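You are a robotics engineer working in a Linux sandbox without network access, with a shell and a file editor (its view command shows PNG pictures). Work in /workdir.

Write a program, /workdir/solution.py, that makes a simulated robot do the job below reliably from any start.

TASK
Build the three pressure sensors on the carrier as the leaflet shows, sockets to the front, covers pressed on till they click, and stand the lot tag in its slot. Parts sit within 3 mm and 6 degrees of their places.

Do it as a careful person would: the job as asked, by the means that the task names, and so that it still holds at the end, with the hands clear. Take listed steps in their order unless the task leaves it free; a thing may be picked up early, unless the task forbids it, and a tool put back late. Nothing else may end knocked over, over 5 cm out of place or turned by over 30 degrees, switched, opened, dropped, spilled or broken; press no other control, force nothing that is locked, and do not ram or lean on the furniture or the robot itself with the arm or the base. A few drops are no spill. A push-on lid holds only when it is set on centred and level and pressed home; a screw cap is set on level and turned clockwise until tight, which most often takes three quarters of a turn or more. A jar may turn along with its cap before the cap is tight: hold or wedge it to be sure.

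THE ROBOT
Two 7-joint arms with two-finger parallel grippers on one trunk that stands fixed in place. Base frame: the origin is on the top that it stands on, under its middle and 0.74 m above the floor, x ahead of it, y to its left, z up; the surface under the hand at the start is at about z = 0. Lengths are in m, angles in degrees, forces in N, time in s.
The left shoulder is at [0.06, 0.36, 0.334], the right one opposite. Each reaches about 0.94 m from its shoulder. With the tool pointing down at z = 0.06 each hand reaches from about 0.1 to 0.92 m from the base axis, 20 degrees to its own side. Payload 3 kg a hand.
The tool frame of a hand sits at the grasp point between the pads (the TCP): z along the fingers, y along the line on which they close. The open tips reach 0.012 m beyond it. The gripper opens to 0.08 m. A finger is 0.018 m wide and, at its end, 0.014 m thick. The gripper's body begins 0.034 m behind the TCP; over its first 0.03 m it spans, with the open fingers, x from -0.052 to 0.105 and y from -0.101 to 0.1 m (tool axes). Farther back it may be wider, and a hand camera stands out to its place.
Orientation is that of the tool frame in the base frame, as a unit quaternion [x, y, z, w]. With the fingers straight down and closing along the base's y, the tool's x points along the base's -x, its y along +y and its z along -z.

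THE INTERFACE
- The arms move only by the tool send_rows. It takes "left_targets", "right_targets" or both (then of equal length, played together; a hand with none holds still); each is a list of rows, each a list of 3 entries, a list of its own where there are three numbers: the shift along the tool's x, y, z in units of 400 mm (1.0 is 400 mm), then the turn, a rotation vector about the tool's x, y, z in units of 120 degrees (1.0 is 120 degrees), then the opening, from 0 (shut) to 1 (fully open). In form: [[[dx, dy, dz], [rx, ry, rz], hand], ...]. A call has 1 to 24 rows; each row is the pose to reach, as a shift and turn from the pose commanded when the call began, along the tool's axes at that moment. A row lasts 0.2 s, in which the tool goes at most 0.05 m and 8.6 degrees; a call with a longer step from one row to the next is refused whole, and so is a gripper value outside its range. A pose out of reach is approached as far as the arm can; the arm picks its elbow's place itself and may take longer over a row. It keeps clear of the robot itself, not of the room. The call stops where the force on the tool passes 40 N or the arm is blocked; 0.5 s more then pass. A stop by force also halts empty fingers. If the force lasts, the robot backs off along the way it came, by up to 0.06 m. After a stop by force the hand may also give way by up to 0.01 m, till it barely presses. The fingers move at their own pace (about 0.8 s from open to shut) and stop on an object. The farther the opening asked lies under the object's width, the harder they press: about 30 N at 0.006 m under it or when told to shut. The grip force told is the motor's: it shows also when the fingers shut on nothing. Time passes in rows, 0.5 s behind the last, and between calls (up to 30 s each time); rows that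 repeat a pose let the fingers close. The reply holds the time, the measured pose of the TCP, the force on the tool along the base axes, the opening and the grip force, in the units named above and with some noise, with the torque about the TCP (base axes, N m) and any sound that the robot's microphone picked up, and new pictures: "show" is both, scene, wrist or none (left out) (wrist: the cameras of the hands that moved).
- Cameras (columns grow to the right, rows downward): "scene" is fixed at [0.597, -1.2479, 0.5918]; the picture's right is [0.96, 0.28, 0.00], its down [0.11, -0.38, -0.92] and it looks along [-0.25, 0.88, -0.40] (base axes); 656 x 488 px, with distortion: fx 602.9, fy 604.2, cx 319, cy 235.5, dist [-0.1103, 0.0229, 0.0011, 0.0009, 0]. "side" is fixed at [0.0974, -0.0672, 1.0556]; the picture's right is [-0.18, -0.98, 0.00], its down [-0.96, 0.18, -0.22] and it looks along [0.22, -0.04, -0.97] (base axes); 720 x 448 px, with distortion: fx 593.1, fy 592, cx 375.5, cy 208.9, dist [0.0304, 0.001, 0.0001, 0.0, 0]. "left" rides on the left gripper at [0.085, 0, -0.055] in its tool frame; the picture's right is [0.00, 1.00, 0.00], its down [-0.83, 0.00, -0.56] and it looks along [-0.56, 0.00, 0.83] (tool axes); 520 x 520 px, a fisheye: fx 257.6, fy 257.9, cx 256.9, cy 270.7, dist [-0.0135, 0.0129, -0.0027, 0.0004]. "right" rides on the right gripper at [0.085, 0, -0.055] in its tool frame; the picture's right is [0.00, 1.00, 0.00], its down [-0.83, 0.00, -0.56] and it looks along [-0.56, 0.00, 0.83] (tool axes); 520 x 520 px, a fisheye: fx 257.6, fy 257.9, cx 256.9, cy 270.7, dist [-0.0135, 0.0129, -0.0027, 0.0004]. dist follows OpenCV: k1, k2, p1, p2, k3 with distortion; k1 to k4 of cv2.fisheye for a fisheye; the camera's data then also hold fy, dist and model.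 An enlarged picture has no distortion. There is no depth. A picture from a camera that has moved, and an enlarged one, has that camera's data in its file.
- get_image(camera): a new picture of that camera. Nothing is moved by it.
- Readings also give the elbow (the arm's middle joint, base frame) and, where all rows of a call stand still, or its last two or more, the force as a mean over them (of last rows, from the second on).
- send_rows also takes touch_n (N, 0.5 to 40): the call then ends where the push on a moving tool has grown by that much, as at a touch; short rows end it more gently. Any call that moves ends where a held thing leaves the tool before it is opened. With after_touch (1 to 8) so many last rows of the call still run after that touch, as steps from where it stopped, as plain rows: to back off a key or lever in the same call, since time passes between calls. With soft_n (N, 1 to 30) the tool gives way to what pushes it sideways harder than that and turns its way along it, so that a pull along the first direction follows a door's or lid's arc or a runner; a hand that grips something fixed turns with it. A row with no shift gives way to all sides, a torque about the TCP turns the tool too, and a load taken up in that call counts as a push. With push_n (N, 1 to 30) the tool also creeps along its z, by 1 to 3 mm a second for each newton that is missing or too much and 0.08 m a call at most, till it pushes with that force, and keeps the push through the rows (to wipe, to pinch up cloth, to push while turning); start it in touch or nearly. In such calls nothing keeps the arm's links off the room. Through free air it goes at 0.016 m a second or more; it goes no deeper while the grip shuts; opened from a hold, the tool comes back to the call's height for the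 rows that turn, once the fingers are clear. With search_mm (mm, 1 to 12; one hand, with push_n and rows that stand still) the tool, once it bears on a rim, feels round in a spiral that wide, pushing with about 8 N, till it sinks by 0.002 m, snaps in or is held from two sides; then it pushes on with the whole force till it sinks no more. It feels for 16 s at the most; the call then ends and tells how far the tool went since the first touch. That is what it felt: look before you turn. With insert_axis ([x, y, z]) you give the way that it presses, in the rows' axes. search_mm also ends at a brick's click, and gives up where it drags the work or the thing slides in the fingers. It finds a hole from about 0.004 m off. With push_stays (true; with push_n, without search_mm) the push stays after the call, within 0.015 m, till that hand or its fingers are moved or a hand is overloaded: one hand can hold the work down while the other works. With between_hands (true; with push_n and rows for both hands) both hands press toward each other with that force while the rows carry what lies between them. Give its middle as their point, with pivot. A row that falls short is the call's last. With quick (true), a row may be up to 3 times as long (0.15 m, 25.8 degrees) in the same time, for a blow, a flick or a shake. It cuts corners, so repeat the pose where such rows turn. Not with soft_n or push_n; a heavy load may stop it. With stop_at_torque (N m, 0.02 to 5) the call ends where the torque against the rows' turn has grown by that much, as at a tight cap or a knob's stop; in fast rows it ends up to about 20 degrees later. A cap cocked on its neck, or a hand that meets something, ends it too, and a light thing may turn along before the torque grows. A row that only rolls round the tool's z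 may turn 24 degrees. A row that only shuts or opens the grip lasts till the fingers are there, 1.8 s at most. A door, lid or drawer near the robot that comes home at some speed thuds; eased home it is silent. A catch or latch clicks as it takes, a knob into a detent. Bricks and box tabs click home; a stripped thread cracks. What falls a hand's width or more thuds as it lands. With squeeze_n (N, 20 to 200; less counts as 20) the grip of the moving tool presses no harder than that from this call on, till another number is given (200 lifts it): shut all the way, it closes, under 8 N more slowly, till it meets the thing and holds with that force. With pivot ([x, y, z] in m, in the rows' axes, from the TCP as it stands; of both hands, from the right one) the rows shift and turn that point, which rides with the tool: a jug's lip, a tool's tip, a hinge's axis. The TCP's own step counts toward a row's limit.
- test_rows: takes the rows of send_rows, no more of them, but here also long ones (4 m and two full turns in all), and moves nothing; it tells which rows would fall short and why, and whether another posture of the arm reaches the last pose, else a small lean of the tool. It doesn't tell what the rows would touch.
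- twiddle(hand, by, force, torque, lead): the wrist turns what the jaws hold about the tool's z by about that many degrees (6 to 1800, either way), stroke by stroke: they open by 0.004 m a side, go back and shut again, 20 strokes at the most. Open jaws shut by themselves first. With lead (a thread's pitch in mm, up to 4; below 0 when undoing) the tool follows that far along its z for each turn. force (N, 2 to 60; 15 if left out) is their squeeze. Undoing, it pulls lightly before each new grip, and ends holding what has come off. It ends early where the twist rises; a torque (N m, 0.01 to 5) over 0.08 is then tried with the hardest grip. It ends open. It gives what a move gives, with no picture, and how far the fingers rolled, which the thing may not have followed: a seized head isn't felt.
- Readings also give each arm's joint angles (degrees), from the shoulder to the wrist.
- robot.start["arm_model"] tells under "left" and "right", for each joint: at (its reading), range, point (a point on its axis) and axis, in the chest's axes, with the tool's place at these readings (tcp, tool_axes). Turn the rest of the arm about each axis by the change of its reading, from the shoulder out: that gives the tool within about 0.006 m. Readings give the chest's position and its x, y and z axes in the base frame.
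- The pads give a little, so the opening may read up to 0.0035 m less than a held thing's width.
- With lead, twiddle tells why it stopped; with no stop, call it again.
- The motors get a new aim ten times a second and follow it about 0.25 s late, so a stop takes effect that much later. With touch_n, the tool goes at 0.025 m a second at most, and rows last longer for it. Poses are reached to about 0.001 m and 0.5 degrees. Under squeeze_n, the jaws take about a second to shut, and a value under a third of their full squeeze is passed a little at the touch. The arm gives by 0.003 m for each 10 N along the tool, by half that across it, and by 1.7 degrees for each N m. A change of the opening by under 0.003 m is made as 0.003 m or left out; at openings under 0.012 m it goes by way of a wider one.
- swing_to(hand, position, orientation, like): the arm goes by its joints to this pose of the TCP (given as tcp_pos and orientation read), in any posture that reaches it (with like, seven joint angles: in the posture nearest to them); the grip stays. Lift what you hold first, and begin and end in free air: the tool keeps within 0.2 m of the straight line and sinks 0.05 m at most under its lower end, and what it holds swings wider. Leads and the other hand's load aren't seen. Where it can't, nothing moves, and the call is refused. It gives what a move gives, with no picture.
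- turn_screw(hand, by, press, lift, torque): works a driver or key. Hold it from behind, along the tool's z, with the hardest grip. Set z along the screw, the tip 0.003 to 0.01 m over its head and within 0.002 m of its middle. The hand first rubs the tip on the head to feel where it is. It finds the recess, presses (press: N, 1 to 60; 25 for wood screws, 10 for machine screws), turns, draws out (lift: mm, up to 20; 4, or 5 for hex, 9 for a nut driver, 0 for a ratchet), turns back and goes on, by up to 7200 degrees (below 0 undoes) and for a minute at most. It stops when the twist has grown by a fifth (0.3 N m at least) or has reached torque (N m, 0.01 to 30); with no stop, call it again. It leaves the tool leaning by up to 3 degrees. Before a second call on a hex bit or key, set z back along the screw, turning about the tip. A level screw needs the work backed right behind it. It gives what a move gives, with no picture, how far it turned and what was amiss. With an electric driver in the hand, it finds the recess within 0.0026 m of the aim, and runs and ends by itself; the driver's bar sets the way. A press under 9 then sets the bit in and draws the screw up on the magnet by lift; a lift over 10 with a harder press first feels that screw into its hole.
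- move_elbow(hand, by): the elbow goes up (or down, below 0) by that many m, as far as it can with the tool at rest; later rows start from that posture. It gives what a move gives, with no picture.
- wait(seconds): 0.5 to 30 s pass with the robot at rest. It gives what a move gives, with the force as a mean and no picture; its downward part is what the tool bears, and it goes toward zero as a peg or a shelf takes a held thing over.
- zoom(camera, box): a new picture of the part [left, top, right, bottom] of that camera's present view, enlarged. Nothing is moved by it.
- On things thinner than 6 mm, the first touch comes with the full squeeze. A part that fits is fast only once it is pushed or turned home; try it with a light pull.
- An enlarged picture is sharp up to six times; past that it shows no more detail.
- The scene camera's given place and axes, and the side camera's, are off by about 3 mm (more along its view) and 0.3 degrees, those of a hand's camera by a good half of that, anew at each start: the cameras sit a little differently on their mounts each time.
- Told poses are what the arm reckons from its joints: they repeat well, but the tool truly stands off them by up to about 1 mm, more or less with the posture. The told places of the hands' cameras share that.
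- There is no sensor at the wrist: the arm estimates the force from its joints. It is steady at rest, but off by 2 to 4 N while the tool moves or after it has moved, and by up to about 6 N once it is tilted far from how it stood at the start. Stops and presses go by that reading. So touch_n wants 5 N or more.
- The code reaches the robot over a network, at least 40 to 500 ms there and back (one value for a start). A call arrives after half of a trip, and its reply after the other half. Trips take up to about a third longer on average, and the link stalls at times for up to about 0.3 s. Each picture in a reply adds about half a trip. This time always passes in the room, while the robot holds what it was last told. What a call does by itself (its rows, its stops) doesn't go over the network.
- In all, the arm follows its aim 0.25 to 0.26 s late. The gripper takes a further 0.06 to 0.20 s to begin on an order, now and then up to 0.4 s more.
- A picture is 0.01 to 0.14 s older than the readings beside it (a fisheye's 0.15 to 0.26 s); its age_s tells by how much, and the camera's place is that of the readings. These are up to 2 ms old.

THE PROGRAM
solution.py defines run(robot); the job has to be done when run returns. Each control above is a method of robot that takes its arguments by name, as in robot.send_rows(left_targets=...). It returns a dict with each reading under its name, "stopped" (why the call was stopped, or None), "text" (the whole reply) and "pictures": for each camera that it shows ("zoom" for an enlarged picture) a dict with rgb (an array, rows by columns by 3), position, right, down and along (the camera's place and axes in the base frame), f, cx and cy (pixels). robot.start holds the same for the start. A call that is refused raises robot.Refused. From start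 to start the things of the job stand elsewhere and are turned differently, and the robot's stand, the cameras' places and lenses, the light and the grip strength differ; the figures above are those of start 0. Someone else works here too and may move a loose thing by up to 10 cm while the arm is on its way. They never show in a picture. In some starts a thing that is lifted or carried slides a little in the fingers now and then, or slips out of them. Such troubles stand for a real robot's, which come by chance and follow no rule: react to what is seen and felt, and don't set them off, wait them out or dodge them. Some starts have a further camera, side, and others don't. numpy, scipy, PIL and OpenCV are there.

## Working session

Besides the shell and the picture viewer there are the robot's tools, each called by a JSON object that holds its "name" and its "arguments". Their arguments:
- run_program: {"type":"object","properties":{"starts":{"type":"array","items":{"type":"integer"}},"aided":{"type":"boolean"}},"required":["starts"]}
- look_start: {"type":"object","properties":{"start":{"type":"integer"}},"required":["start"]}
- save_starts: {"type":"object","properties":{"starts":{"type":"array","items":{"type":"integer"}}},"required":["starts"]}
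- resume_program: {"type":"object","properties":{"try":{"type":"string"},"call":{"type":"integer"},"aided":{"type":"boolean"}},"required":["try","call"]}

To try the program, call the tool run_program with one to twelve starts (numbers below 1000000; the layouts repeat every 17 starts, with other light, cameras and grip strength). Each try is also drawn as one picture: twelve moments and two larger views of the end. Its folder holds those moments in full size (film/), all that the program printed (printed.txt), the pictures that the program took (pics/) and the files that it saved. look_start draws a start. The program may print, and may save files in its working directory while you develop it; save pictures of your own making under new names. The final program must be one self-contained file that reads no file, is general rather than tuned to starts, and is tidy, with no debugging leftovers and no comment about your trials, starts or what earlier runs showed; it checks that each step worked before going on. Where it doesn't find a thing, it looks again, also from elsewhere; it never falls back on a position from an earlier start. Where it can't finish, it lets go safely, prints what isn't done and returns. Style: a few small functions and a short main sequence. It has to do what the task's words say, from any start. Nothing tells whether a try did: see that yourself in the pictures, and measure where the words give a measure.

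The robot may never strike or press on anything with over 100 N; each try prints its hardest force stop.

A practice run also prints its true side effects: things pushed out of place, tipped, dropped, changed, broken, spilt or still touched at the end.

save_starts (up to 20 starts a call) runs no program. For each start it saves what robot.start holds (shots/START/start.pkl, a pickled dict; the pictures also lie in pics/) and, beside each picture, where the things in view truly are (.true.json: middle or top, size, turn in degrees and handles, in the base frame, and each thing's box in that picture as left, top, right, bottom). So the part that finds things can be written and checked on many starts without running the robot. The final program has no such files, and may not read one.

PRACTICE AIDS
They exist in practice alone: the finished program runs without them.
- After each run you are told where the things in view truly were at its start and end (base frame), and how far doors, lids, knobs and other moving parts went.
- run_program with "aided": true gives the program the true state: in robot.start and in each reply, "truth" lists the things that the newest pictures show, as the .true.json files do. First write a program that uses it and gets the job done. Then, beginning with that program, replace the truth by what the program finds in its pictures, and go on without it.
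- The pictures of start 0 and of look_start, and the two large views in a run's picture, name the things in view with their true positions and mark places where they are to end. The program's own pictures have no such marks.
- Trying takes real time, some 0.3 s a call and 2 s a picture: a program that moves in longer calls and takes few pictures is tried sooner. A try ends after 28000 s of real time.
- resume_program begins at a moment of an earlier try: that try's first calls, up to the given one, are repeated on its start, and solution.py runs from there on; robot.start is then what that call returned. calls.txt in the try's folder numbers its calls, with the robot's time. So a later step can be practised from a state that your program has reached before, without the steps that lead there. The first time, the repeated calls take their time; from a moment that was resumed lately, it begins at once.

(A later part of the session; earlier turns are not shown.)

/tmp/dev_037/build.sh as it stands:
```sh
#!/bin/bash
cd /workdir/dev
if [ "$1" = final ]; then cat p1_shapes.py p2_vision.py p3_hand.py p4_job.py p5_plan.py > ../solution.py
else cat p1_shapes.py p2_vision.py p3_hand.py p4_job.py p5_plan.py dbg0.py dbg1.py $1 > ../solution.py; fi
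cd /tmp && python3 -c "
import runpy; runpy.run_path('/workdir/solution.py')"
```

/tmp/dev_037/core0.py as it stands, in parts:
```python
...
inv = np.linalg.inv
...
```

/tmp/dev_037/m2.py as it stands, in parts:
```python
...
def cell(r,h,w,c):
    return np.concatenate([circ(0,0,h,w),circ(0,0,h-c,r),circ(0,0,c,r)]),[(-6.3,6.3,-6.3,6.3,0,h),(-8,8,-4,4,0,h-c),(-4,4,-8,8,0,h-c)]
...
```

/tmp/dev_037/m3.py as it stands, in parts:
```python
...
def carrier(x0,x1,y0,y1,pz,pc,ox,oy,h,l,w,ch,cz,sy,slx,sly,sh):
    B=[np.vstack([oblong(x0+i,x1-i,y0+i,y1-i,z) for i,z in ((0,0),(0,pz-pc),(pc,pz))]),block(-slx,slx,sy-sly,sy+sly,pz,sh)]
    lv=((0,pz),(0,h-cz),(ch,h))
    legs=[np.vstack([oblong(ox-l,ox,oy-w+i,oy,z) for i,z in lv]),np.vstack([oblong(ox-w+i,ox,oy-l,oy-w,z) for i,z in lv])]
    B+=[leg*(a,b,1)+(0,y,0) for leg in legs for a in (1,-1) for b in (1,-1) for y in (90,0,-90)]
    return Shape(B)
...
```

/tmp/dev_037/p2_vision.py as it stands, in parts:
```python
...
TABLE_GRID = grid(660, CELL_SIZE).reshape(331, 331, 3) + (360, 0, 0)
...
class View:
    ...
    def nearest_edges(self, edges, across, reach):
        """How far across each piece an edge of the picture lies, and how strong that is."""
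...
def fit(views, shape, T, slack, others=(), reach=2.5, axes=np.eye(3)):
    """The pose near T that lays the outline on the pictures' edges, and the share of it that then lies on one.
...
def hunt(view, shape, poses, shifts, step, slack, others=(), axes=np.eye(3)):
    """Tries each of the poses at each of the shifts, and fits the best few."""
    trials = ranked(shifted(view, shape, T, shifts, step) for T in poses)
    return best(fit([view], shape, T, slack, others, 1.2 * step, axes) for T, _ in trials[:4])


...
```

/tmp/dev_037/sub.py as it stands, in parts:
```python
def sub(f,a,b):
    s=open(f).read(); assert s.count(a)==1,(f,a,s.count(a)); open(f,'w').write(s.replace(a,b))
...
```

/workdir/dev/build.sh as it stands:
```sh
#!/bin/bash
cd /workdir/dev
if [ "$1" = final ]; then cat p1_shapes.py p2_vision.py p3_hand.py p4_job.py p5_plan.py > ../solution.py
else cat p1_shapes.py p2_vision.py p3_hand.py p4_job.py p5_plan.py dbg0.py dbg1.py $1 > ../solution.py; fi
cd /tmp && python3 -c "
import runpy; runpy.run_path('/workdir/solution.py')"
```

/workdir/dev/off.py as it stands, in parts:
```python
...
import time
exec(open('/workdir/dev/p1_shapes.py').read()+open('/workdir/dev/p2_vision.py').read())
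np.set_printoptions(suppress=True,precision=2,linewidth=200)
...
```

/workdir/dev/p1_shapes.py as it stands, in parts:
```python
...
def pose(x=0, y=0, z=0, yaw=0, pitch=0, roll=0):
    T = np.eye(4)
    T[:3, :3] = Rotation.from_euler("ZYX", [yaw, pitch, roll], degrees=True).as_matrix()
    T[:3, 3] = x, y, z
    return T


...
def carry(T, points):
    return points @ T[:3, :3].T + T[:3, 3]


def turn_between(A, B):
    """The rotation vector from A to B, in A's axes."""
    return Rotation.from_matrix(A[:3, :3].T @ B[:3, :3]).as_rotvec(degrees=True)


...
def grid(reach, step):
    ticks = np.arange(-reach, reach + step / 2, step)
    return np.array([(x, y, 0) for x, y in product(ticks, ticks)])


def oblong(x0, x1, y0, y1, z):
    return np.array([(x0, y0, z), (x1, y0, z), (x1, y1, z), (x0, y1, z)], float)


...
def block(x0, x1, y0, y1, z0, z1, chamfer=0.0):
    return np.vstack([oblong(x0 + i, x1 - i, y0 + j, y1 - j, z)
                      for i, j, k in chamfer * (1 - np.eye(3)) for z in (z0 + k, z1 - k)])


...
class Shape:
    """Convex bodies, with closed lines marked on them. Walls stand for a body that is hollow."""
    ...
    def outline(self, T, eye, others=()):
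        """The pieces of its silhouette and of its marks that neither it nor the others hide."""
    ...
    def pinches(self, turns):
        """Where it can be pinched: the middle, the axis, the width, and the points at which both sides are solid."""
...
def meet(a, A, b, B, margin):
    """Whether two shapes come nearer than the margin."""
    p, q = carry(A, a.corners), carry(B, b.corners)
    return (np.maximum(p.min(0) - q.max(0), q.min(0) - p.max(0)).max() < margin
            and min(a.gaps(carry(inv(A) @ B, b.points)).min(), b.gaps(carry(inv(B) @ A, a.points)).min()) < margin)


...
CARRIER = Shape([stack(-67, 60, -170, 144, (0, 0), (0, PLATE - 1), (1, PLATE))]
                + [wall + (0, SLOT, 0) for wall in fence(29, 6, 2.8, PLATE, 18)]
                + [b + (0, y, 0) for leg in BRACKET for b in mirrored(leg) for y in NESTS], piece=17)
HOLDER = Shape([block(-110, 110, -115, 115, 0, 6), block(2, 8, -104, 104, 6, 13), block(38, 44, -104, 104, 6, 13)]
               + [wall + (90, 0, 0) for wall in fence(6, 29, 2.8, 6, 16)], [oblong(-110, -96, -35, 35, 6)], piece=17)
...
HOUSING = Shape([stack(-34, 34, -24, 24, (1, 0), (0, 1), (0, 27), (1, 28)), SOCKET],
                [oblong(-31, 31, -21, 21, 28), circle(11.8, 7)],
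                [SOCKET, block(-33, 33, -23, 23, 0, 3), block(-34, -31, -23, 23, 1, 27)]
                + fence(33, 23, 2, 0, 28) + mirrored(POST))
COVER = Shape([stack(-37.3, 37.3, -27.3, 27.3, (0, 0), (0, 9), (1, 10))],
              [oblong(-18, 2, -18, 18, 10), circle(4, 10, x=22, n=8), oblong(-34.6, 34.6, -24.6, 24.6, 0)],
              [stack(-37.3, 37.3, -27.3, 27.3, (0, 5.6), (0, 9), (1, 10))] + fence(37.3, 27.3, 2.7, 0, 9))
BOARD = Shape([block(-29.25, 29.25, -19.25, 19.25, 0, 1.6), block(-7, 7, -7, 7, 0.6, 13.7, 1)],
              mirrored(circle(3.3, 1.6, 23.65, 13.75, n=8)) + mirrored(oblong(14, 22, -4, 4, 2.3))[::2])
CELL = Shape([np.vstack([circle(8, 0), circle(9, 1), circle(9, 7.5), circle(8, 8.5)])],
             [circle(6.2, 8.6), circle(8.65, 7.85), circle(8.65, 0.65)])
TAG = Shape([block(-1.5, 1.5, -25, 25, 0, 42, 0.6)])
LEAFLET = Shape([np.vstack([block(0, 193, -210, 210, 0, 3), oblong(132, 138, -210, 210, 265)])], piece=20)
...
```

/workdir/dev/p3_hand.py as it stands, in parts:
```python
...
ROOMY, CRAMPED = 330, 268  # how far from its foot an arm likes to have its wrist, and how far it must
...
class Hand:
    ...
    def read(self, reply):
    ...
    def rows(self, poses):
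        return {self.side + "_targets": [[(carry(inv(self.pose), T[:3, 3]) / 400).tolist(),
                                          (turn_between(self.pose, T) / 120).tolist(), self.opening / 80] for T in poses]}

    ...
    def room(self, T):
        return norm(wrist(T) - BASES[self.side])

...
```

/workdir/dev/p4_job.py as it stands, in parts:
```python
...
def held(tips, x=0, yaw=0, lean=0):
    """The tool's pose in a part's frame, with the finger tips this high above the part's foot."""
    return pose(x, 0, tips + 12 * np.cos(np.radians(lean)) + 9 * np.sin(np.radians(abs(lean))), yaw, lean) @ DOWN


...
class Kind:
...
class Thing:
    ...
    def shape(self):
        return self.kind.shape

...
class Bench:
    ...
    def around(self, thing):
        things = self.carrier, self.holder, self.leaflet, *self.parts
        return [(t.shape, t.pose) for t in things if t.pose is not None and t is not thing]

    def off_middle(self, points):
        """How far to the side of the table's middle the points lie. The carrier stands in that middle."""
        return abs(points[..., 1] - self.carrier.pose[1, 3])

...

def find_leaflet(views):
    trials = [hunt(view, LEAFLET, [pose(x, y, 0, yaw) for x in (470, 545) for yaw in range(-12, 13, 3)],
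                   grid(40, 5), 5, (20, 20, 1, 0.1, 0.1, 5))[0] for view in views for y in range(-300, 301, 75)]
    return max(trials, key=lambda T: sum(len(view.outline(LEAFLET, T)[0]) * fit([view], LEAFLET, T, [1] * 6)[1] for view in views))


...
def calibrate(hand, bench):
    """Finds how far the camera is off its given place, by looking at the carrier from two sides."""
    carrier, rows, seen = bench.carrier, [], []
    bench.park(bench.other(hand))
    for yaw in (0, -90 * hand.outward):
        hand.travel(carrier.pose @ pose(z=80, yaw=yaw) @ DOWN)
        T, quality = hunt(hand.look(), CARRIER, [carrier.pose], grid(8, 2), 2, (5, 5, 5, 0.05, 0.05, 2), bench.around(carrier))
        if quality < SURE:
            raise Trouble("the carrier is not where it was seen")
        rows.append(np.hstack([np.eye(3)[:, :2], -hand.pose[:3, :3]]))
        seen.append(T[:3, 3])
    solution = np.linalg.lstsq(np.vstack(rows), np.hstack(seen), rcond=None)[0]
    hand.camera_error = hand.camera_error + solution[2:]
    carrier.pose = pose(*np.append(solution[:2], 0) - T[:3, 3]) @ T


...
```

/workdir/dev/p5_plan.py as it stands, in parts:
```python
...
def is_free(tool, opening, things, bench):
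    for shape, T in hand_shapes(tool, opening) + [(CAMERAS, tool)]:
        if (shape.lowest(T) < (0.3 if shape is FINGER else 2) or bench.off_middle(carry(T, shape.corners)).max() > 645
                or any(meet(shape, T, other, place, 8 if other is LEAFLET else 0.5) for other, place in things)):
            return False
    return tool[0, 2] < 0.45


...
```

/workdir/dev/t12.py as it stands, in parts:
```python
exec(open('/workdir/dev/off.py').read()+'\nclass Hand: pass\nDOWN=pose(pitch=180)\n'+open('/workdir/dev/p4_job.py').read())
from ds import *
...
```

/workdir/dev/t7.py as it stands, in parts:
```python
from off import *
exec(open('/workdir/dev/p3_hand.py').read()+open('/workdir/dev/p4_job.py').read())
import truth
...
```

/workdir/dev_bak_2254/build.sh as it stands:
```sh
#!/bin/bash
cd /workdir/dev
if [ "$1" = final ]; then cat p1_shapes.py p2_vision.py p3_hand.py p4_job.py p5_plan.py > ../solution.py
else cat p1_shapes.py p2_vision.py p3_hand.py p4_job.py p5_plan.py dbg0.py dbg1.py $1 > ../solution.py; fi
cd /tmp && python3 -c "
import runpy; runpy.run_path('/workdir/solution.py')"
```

```bash
cd /workdir; cat dev/p[1-5]_*.py | awk 'length>120{print NR": "length": "$0}'
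```

```text
198: 122: FINGER = Shape([block(-9, 9, 0, 14, -9, 12), np.vstack([oblong(-9, 9, 5, 14, -9), block(-10.5, 10.5, 12, 26, -37, -26)])])
308: 126:         seen = [(*outline, *view.nearest_edges(*outline, reach)) for view, outline in zip(views, seen) if len(outline[0]) > 5]
435: 122:                                           (turn_between(self.pose, T) / 120).tolist(), self.opening / 80] for T in poses]}
482: 124:         """Goes to the goal from high above, where the arm takes a posture with its elbow up. Tells whether it got there."""
564: 124: HOUSINGS = Kind(HOUSING, 0.65, 0.65, 48, 7, [held(11), *(held(10, 21, lean=lean) for lean in (15, 25, 35, 45))], shade=0.55)
566: 121: BOARDS = Kind(BOARD, 0.45, 0.5, 14, 15, [held(4.5, yaw=90), held(4.5, yaw=-90)], [pose(23, y, 13) for y in (74, 0, -74)])
652: 131:     return max(trials, key=lambda T: sum(len(view.outline(LEAFLET, T)[0]) * fit([view], LEAFLET, T, [1] * 6)[1] for view in views))
675: 122:     """How well the colours agree with a cell. On the table, its brass shows as such only where it mirrors the ceiling."""
707: 138:         T, quality = hunt(view, shape, [pose(*spot[:2], 0, yaw) for yaw in range(-88, 89, 8)], grid(16, 2), 2, (10, 10, 0.1, 0.1, 0.1, 8))
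746: 127:         T, quality = hunt(hand.look(), CARRIER, [carrier.pose], grid(8, 2), 2, (5, 5, 5, 0.05, 0.05, 2), bench.around(carrier))
872: 121:     T, quality = hunt(view, part.shape, poses, grid(12, 2), 2, (10, 10, 0.2, tipping, tipping, spin), bench.around(part))
898: 125:         findings.append(fit([view], part.shape, hand.pose @ pose(x, 0, z, pitch=pitch) @ hand.load, slack, axes=along_sight))
963: 125:     rough = (0.5 * np.degrees(np.arccos(np.minimum(1, abs(share)))) + 3 * drop) * np.where(rest, 1, 8 if shape is TAG else 1)
994: 123:     for (middle, axis, width, points), sign in product(shape.pinches(range(0, 90, 10) if shape is CELL else [0]), (1, -1)):
1009: 134:                                 + 0.2 * abs(roll) + 0.6 * abs(slant - roll) + 0.05 * abs(yaw) + 0.4 * max(0, ROOMY - hand.room(tool)))
1063: 123:     """A grip that is free and in reach, and the opening for it. A cell that is all but in its seat is better slid home."""
1076: 122:     """Where the shut fingers could start, and how far they could go, to slide the part into its seat or into the open."""
1081: 128:         clear = sum(not meet(shape, pose(*shift) @ part.pose, *thing, margin) for thing in things for margin in (-2, 5, 15, 25))
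1092: 123:                   for lean, x in ((30, -2), (45, 2), (50, 6), (55, 9), (59, 10)) for yaw in (0, 15, -15, 30, -30, 45, -45)]
1100: 122:     """Whether the part, left at T, could be gripped again: for setting in, or else with a leaning hand to stand it up."""
1106: 123:     return any(tool[1, 1] > -0.3 and hand.room(tool) > CRAMPED + 25 and is_free(tool, 75, things, bench) for tool in tools)
1113: 123:     bare = (cv2.blur(np.float32(bench.bare), (room, room)) > 0.97) & bench.workspace & (bench.off_middle(TABLE_GRID) < 500)
1161: 134:             or meet(HOLDER, shift @ holder.pose, CARRIER, bench.carrier.pose, 3) or not is_free(tool, 76, bench.around(part), bench)):
1178: 121:     neighbours = [t for t in bench.loose if t is not part and t.hand is part.hand and norm(t.middle - part.middle) < 140]
1275: 126:         swing = min(1, abs(hand.pose[2, 2] - above[2, 2]) + norm(hand.pose[2, :2] - above[2, :2])) * part.shape.size.max() / 2
```

```bash
cd /workdir; mkdir -p dev/old/pre_tidy; cp dev/p[1-5]_*.py dev/old/pre_tidy/; python3 - <<'E'
exec(open('dev/sub.py').read())
f='dev/p1_shapes.py'
sub(f,'''FINGER = Shape([block(-9, 9, 0, 14, -9, 12), np.vstack([oblong(-9, 9, 5, 14, -9), block(-10.5, 10.5, 12, 26, -37, -26)])])''',
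'''FINGER = Shape([block(-9, 9, 0, 14, -9, 12),
                np.vstack([oblong(-9, 9, 5, 14, -9), block(-10.5, 10.5, 12, 26, -37, -26)])])''')
f='dev/p2_vision.py'
sub(f,'''        seen = [(*outline, *view.nearest_edges(*outline, reach)) for view, outline in zip(views, seen) if len(outline[0]) > 5]''',
'''        seen = [(edges, across, *view.nearest_edges(edges, across, reach))
                for view, (edges, across) in zip(views, seen) if len(edges) > 5]''')
f='dev/p3_hand.py'
sub(f,'''        return {self.side + "_targets": [[(carry(inv(self.pose), T[:3, 3]) / 400).tolist(),
                                          (turn_between(self.pose, T) / 120).tolist(), self.opening / 80] for T in poses]}''',
'''        steps = [(carry(inv(self.pose), T[:3, 3]) / 400, turn_between(self.pose, T) / 120) for T in poses]
        return {self.side + "_targets": [[shift.tolist(), turn.tolist(), self.opening / 80] for shift, turn in steps]}''')
sub(f,'''Goes to the goal from high above, where the arm takes a posture with its elbow up. Tells whether it got there.''','''Goes to the goal from high above, where the arm puts its elbow up. Tells whether it got there.''')
f='dev/p4_job.py'
sub(f,'''HOUSINGS = Kind(HOUSING, 0.65, 0.65, 48, 7, [held(11), *(held(10, 21, lean=lean) for lean in (15, 25, 35, 45))], shade=0.55)
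CELLS = Kind(CELL, 0.4, 0.42, 18, 4, [held(4.2, yaw=90)], [pose(-58, y, 6) for y in (70, 0, -70)], range(-180, 180, 5))
BOARDS = Kind(BOARD, 0.45, 0.5, 14, 15, [held(4.5, yaw=90), held(4.5, yaw=-90)], [pose(23, y, 13) for y in (74, 0, -74)])
COVERS = Kind(COVER, 0.85, 0.62, 54.6, 7, [held(2), held(2, -12), held(2, -24), held(2, -24, lean=-10),
                                           *(held(1.5, 15, lean=lean) for lean in (20, 35))])
TAGS = Kind(TAG, 0.4, 0.75, 50, 10, [held(26, lean=lean) for lean in (0, 15, 25)], [pose(90, 0, 6)], (0, 180))''',
'''HOUSINGS = Kind(HOUSING, painted=0.65, crisp=0.65, width=48, entry=7, shade=0.55,
                grips=[held(11), *(held(10, 21, lean=lean) for lean in (15, 25, 35, 45))])
CELLS = Kind(CELL, painted=0.4, crisp=0.42, width=18, entry=4, turns=range(-180, 180, 5),
             grips=[held(4.2, yaw=90)], places=[pose(-58, y, 6) for y in (70, 0, -70)])
BOARDS = Kind(BOARD, painted=0.45, crisp=0.5, width=14, entry=15,
              grips=[held(4.5, yaw=90), held(4.5, yaw=-90)], places=[pose(23, y, 13) for y in (74, 0, -74)])
COVERS = Kind(COVER, painted=0.85, crisp=0.62, width=54.6, entry=7,
              grips=[held(2), held(2, -12), held(2, -24), held(2, -24, lean=-10),
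                     held(1.5, 15, lean=20), held(1.5, 15, lean=35)])
TAGS = Kind(TAG, painted=0.4, crisp=0.75, width=50, entry=10, turns=(0, 180),
            grips=[held(26, lean=lean) for lean in (0, 15, 25)], places=[pose(90, 0, 6)])''')
sub(f,'''def find_leaflet(views):
    trials''','''def find_leaflet(views):
    def explained(T):
        return sum(len(view.outline(LEAFLET, T)[0]) * fit([view], LEAFLET, T, [1] * 6)[1] for view in views)

    trials''')
sub(f,'''    return max(trials, key=lambda T: sum(len(view.outline(LEAFLET, T)[0]) * fit([view], LEAFLET, T, [1] * 6)[1] for view in views))''','''    return max(trials, key=explained)''')
sub(f,'''How well the colours agree with a cell. On the table, its brass shows as such only where it mirrors the ceiling.''','''How well the colours agree with a cell. On the table, its brass shows only where it mirrors the ceiling.''')
sub(f,'''        T, quality = hunt(view, shape, [pose(*spot[:2], 0, yaw) for yaw in range(-88, 89, 8)], grid(16, 2), 2, (10, 10, 0.1, 0.1, 0.1, 8))''',
'''        poses = [pose(*spot[:2], 0, yaw) for yaw in range(-88, 89, 8)]
        T, quality = hunt(view, shape, poses, grid(16, 2), 2, (10, 10, 0.1, 0.1, 0.1, 8))''')
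sub(f,'''    carrier, rows, seen = bench.carrier, [], []
''','''    carrier, rows, seen, slack = bench.carrier, [], [], (5, 5, 5, 0.05, 0.05, 2)
''')
sub(f,'''grid(8, 2), 2, (5, 5, 5, 0.05, 0.05, 2), bench.around(carrier))''','''grid(8, 2), 2, slack, bench.around(carrier))''')
sub(f,'''    T, quality = hunt(view, part.shape, poses, grid(12, 2), 2, (10, 10, 0.2, tipping, tipping, spin), bench.around(part))''',
'''    slack = (10, 10, 0.2, tipping, tipping, spin)
    T, quality = hunt(view, part.shape, poses, grid(12, 2), 2, slack, bench.around(part))''')
sub(f,'''        findings.append(fit([view], part.shape, hand.pose @ pose(x, 0, z, pitch=pitch) @ hand.load, slack, axes=along_sight))''',
'''        T = hand.pose @ pose(x, 0, z, pitch=pitch) @ hand.load
        findings.append(fit([view], part.shape, T, slack, axes=along_sight))''')
f='dev/p5_plan.py'
sub(f,'''    rough = (0.5 * np.degrees(np.arccos(np.minimum(1, abs(share)))) + 3 * drop) * np.where(rest, 1, 8 if shape is TAG else 1)
''','''    rough = 0.5 * np.degrees(np.arccos(np.minimum(1, abs(share)))) + 3 * drop
    rough *= np.where(rest, 1, 8 if shape is TAG else 1)
''')
sub(f,'''    for (middle, axis, width, points), sign in product(shape.pinches(range(0, 90, 10) if shape is CELL else [0]), (1, -1)):''',
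'''    pinches = shape.pinches(range(0, 90, 10) if shape is CELL else [0])
    for (middle, axis, width, points), sign in product(pinches, (1, -1)):''')
sub(f,'''                                + 0.2 * abs(roll) + 0.6 * abs(slant - roll) + 0.05 * abs(yaw) + 0.4 * max(0, ROOMY - hand.room(tool)))''',
'''                                + 0.2 * abs(roll) + 0.6 * abs(slant - roll) + 0.05 * abs(yaw)
                                + 0.4 * max(0, ROOMY - hand.room(tool)))''')
sub(f,'''A grip that is free and in reach, and the opening for it. A cell that is all but in its seat is better slid home.''','''A grip that is free and in reach, and the opening for it. A cell next to its seat is better slid home.''')
sub(f,'''Where the shut fingers could start, and how far they could go, to slide the part into its seat or into the open.''','''Where the shut fingers could start, and how far go, to slide the part into its seat or into the open.''')
sub(f,'''        clear = sum(not meet(shape, pose(*shift) @ part.pose, *thing, margin) for thing in things for margin in (-2, 5, 15, 25))
''','''        T = pose(*shift) @ part.pose
        clear = sum(not meet(shape, T, *thing, margin) for thing in things for margin in (-2, 5, 15, 25))
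''')
sub(f,'''                  for lean, x in ((30, -2), (45, 2), (50, 6), (55, 9), (59, 10)) for yaw in (0, 15, -15, 30, -30, 45, -45)]''',
'''                  for lean, x in ((30, -2), (45, 2), (50, 6), (55, 9), (59, 10))
                  for yaw in (0, 15, -15, 30, -30, 45, -45)]''')
sub(f,'''Whether the part, left at T, could be gripped again: for setting in, or else with a leaning hand to stand it up.''','''Whether the part, left at T, could be gripped again: for setting in, or with a leaning hand to stand it up.''')
sub(f,'''    return any(tool[1, 1] > -0.3 and hand.room(tool) > CRAMPED + 25 and is_free(tool, 75, things, bench) for tool in tools)''',
'''    return any(tool[1, 1] > -0.3 and hand.room(tool) > CRAMPED + 25 and is_free(tool, 75, things, bench)
               for tool in tools)''')
sub(f,'''    bare = (cv2.blur(np.float32(bench.bare), (room, room)) > 0.97) & bench.workspace & (bench.off_middle(TABLE_GRID) < 500)
    spots = TABLE_GRID[::5, ::5][(bare & (abs(TABLE_GRID[..., 0] - 340) < 160))[::5, ::5]]
''','''    bare = (cv2.blur(np.float32(bench.bare), (room, room)) > 0.97) & bench.workspace
    handy = (abs(TABLE_GRID[..., 0] - 340) < 160) & (bench.off_middle(TABLE_GRID) < 500)
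    spots = TABLE_GRID[::5, ::5][(bare & handy)[::5, ::5]]
''')
sub(f,'''            or meet(HOLDER, shift @ holder.pose, CARRIER, bench.carrier.pose, 3) or not is_free(tool, 76, bench.around(part), bench)):''',
'''            or meet(HOLDER, shift @ holder.pose, CARRIER, bench.carrier.pose, 3)
            or not is_free(tool, 76, bench.around(part), bench)):''')
sub(f,'''    neighbours = [t for t in bench.loose if t is not part and t.hand is part.hand and norm(t.middle - part.middle) < 140]
    for neighbour in sorted(neighbours, key=lambda t: norm(t.middle - part.middle))[:4]:''',
'''    def distance(thing):
        return norm(thing.middle - part.middle)

    neighbours = [t for t in bench.loose if t is not part and t.hand is part.hand and distance(t) < 140]
    for neighbour in sorted(neighbours, key=distance)[:4]:''')
sub(f,'''        swing = min(1, abs(hand.pose[2, 2] - above[2, 2]) + norm(hand.pose[2, :2] - above[2, :2])) * part.shape.size.max() / 2
''','''        tipping = abs(hand.pose[2, 2] - above[2, 2]) + norm(hand.pose[2, :2] - above[2, :2])
        swing = min(1, tipping) * part.shape.size.max() / 2
''')
E
cat dev/p[1-5]_*.py | awk 'length>120{print NR": "length": "$0}'; dev/build.sh final && python3 -m pyflakes solution.py 2>&1 | head; ls /tmp/new32.done; pgrep -af t32 | head -2
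```

```text
python3.13: No module named pyflakes
```

```bash
cd /workdir; for i in $(seq 110); do [ -f /tmp/new32.done ] && break; sleep 5; done; python3 - <<'E'
import json,numpy as np
A=json.load(open('/tmp/R32_base.json'));B=json.load(open('/tmp/R32_new.json'))
print(len(A),len(B))
for a,b in zip(A,B):
    assert a['f']==b['f']
    if a['ok']!=b['ok'] or abs(a['now']-b['now'])>.05: print(a['f'][14:],a['name'][:10],'pos' if a['pos'] else 'neg',a['ok'],round(a['now'],2),'->',b['ok'],round(b['now'],2),b['e'],b['t'],b['tt'])
E
```

```text
150 150
030_start1/rec0240.pkl cell of th neg False 0.22 -> False 0.12 [149.0, 62.0, 13.0] 90 0
037_start11/rec0277.pkl cell of th neg False 0.04 -> False 0.09 [81.0, 41.0, 8.0] 90 0
```

```bash
cd /workdir; dev/build.sh final; cp solution.py dev/old/final_050.py; grep -n "truth\|open(\|pickle\|imwrite" solution.py; md5sum solution.py; wc -l solution.py
```

```text
544a195a0ee0e057741480b77af7cd23  solution.py
1433 solution.py
```

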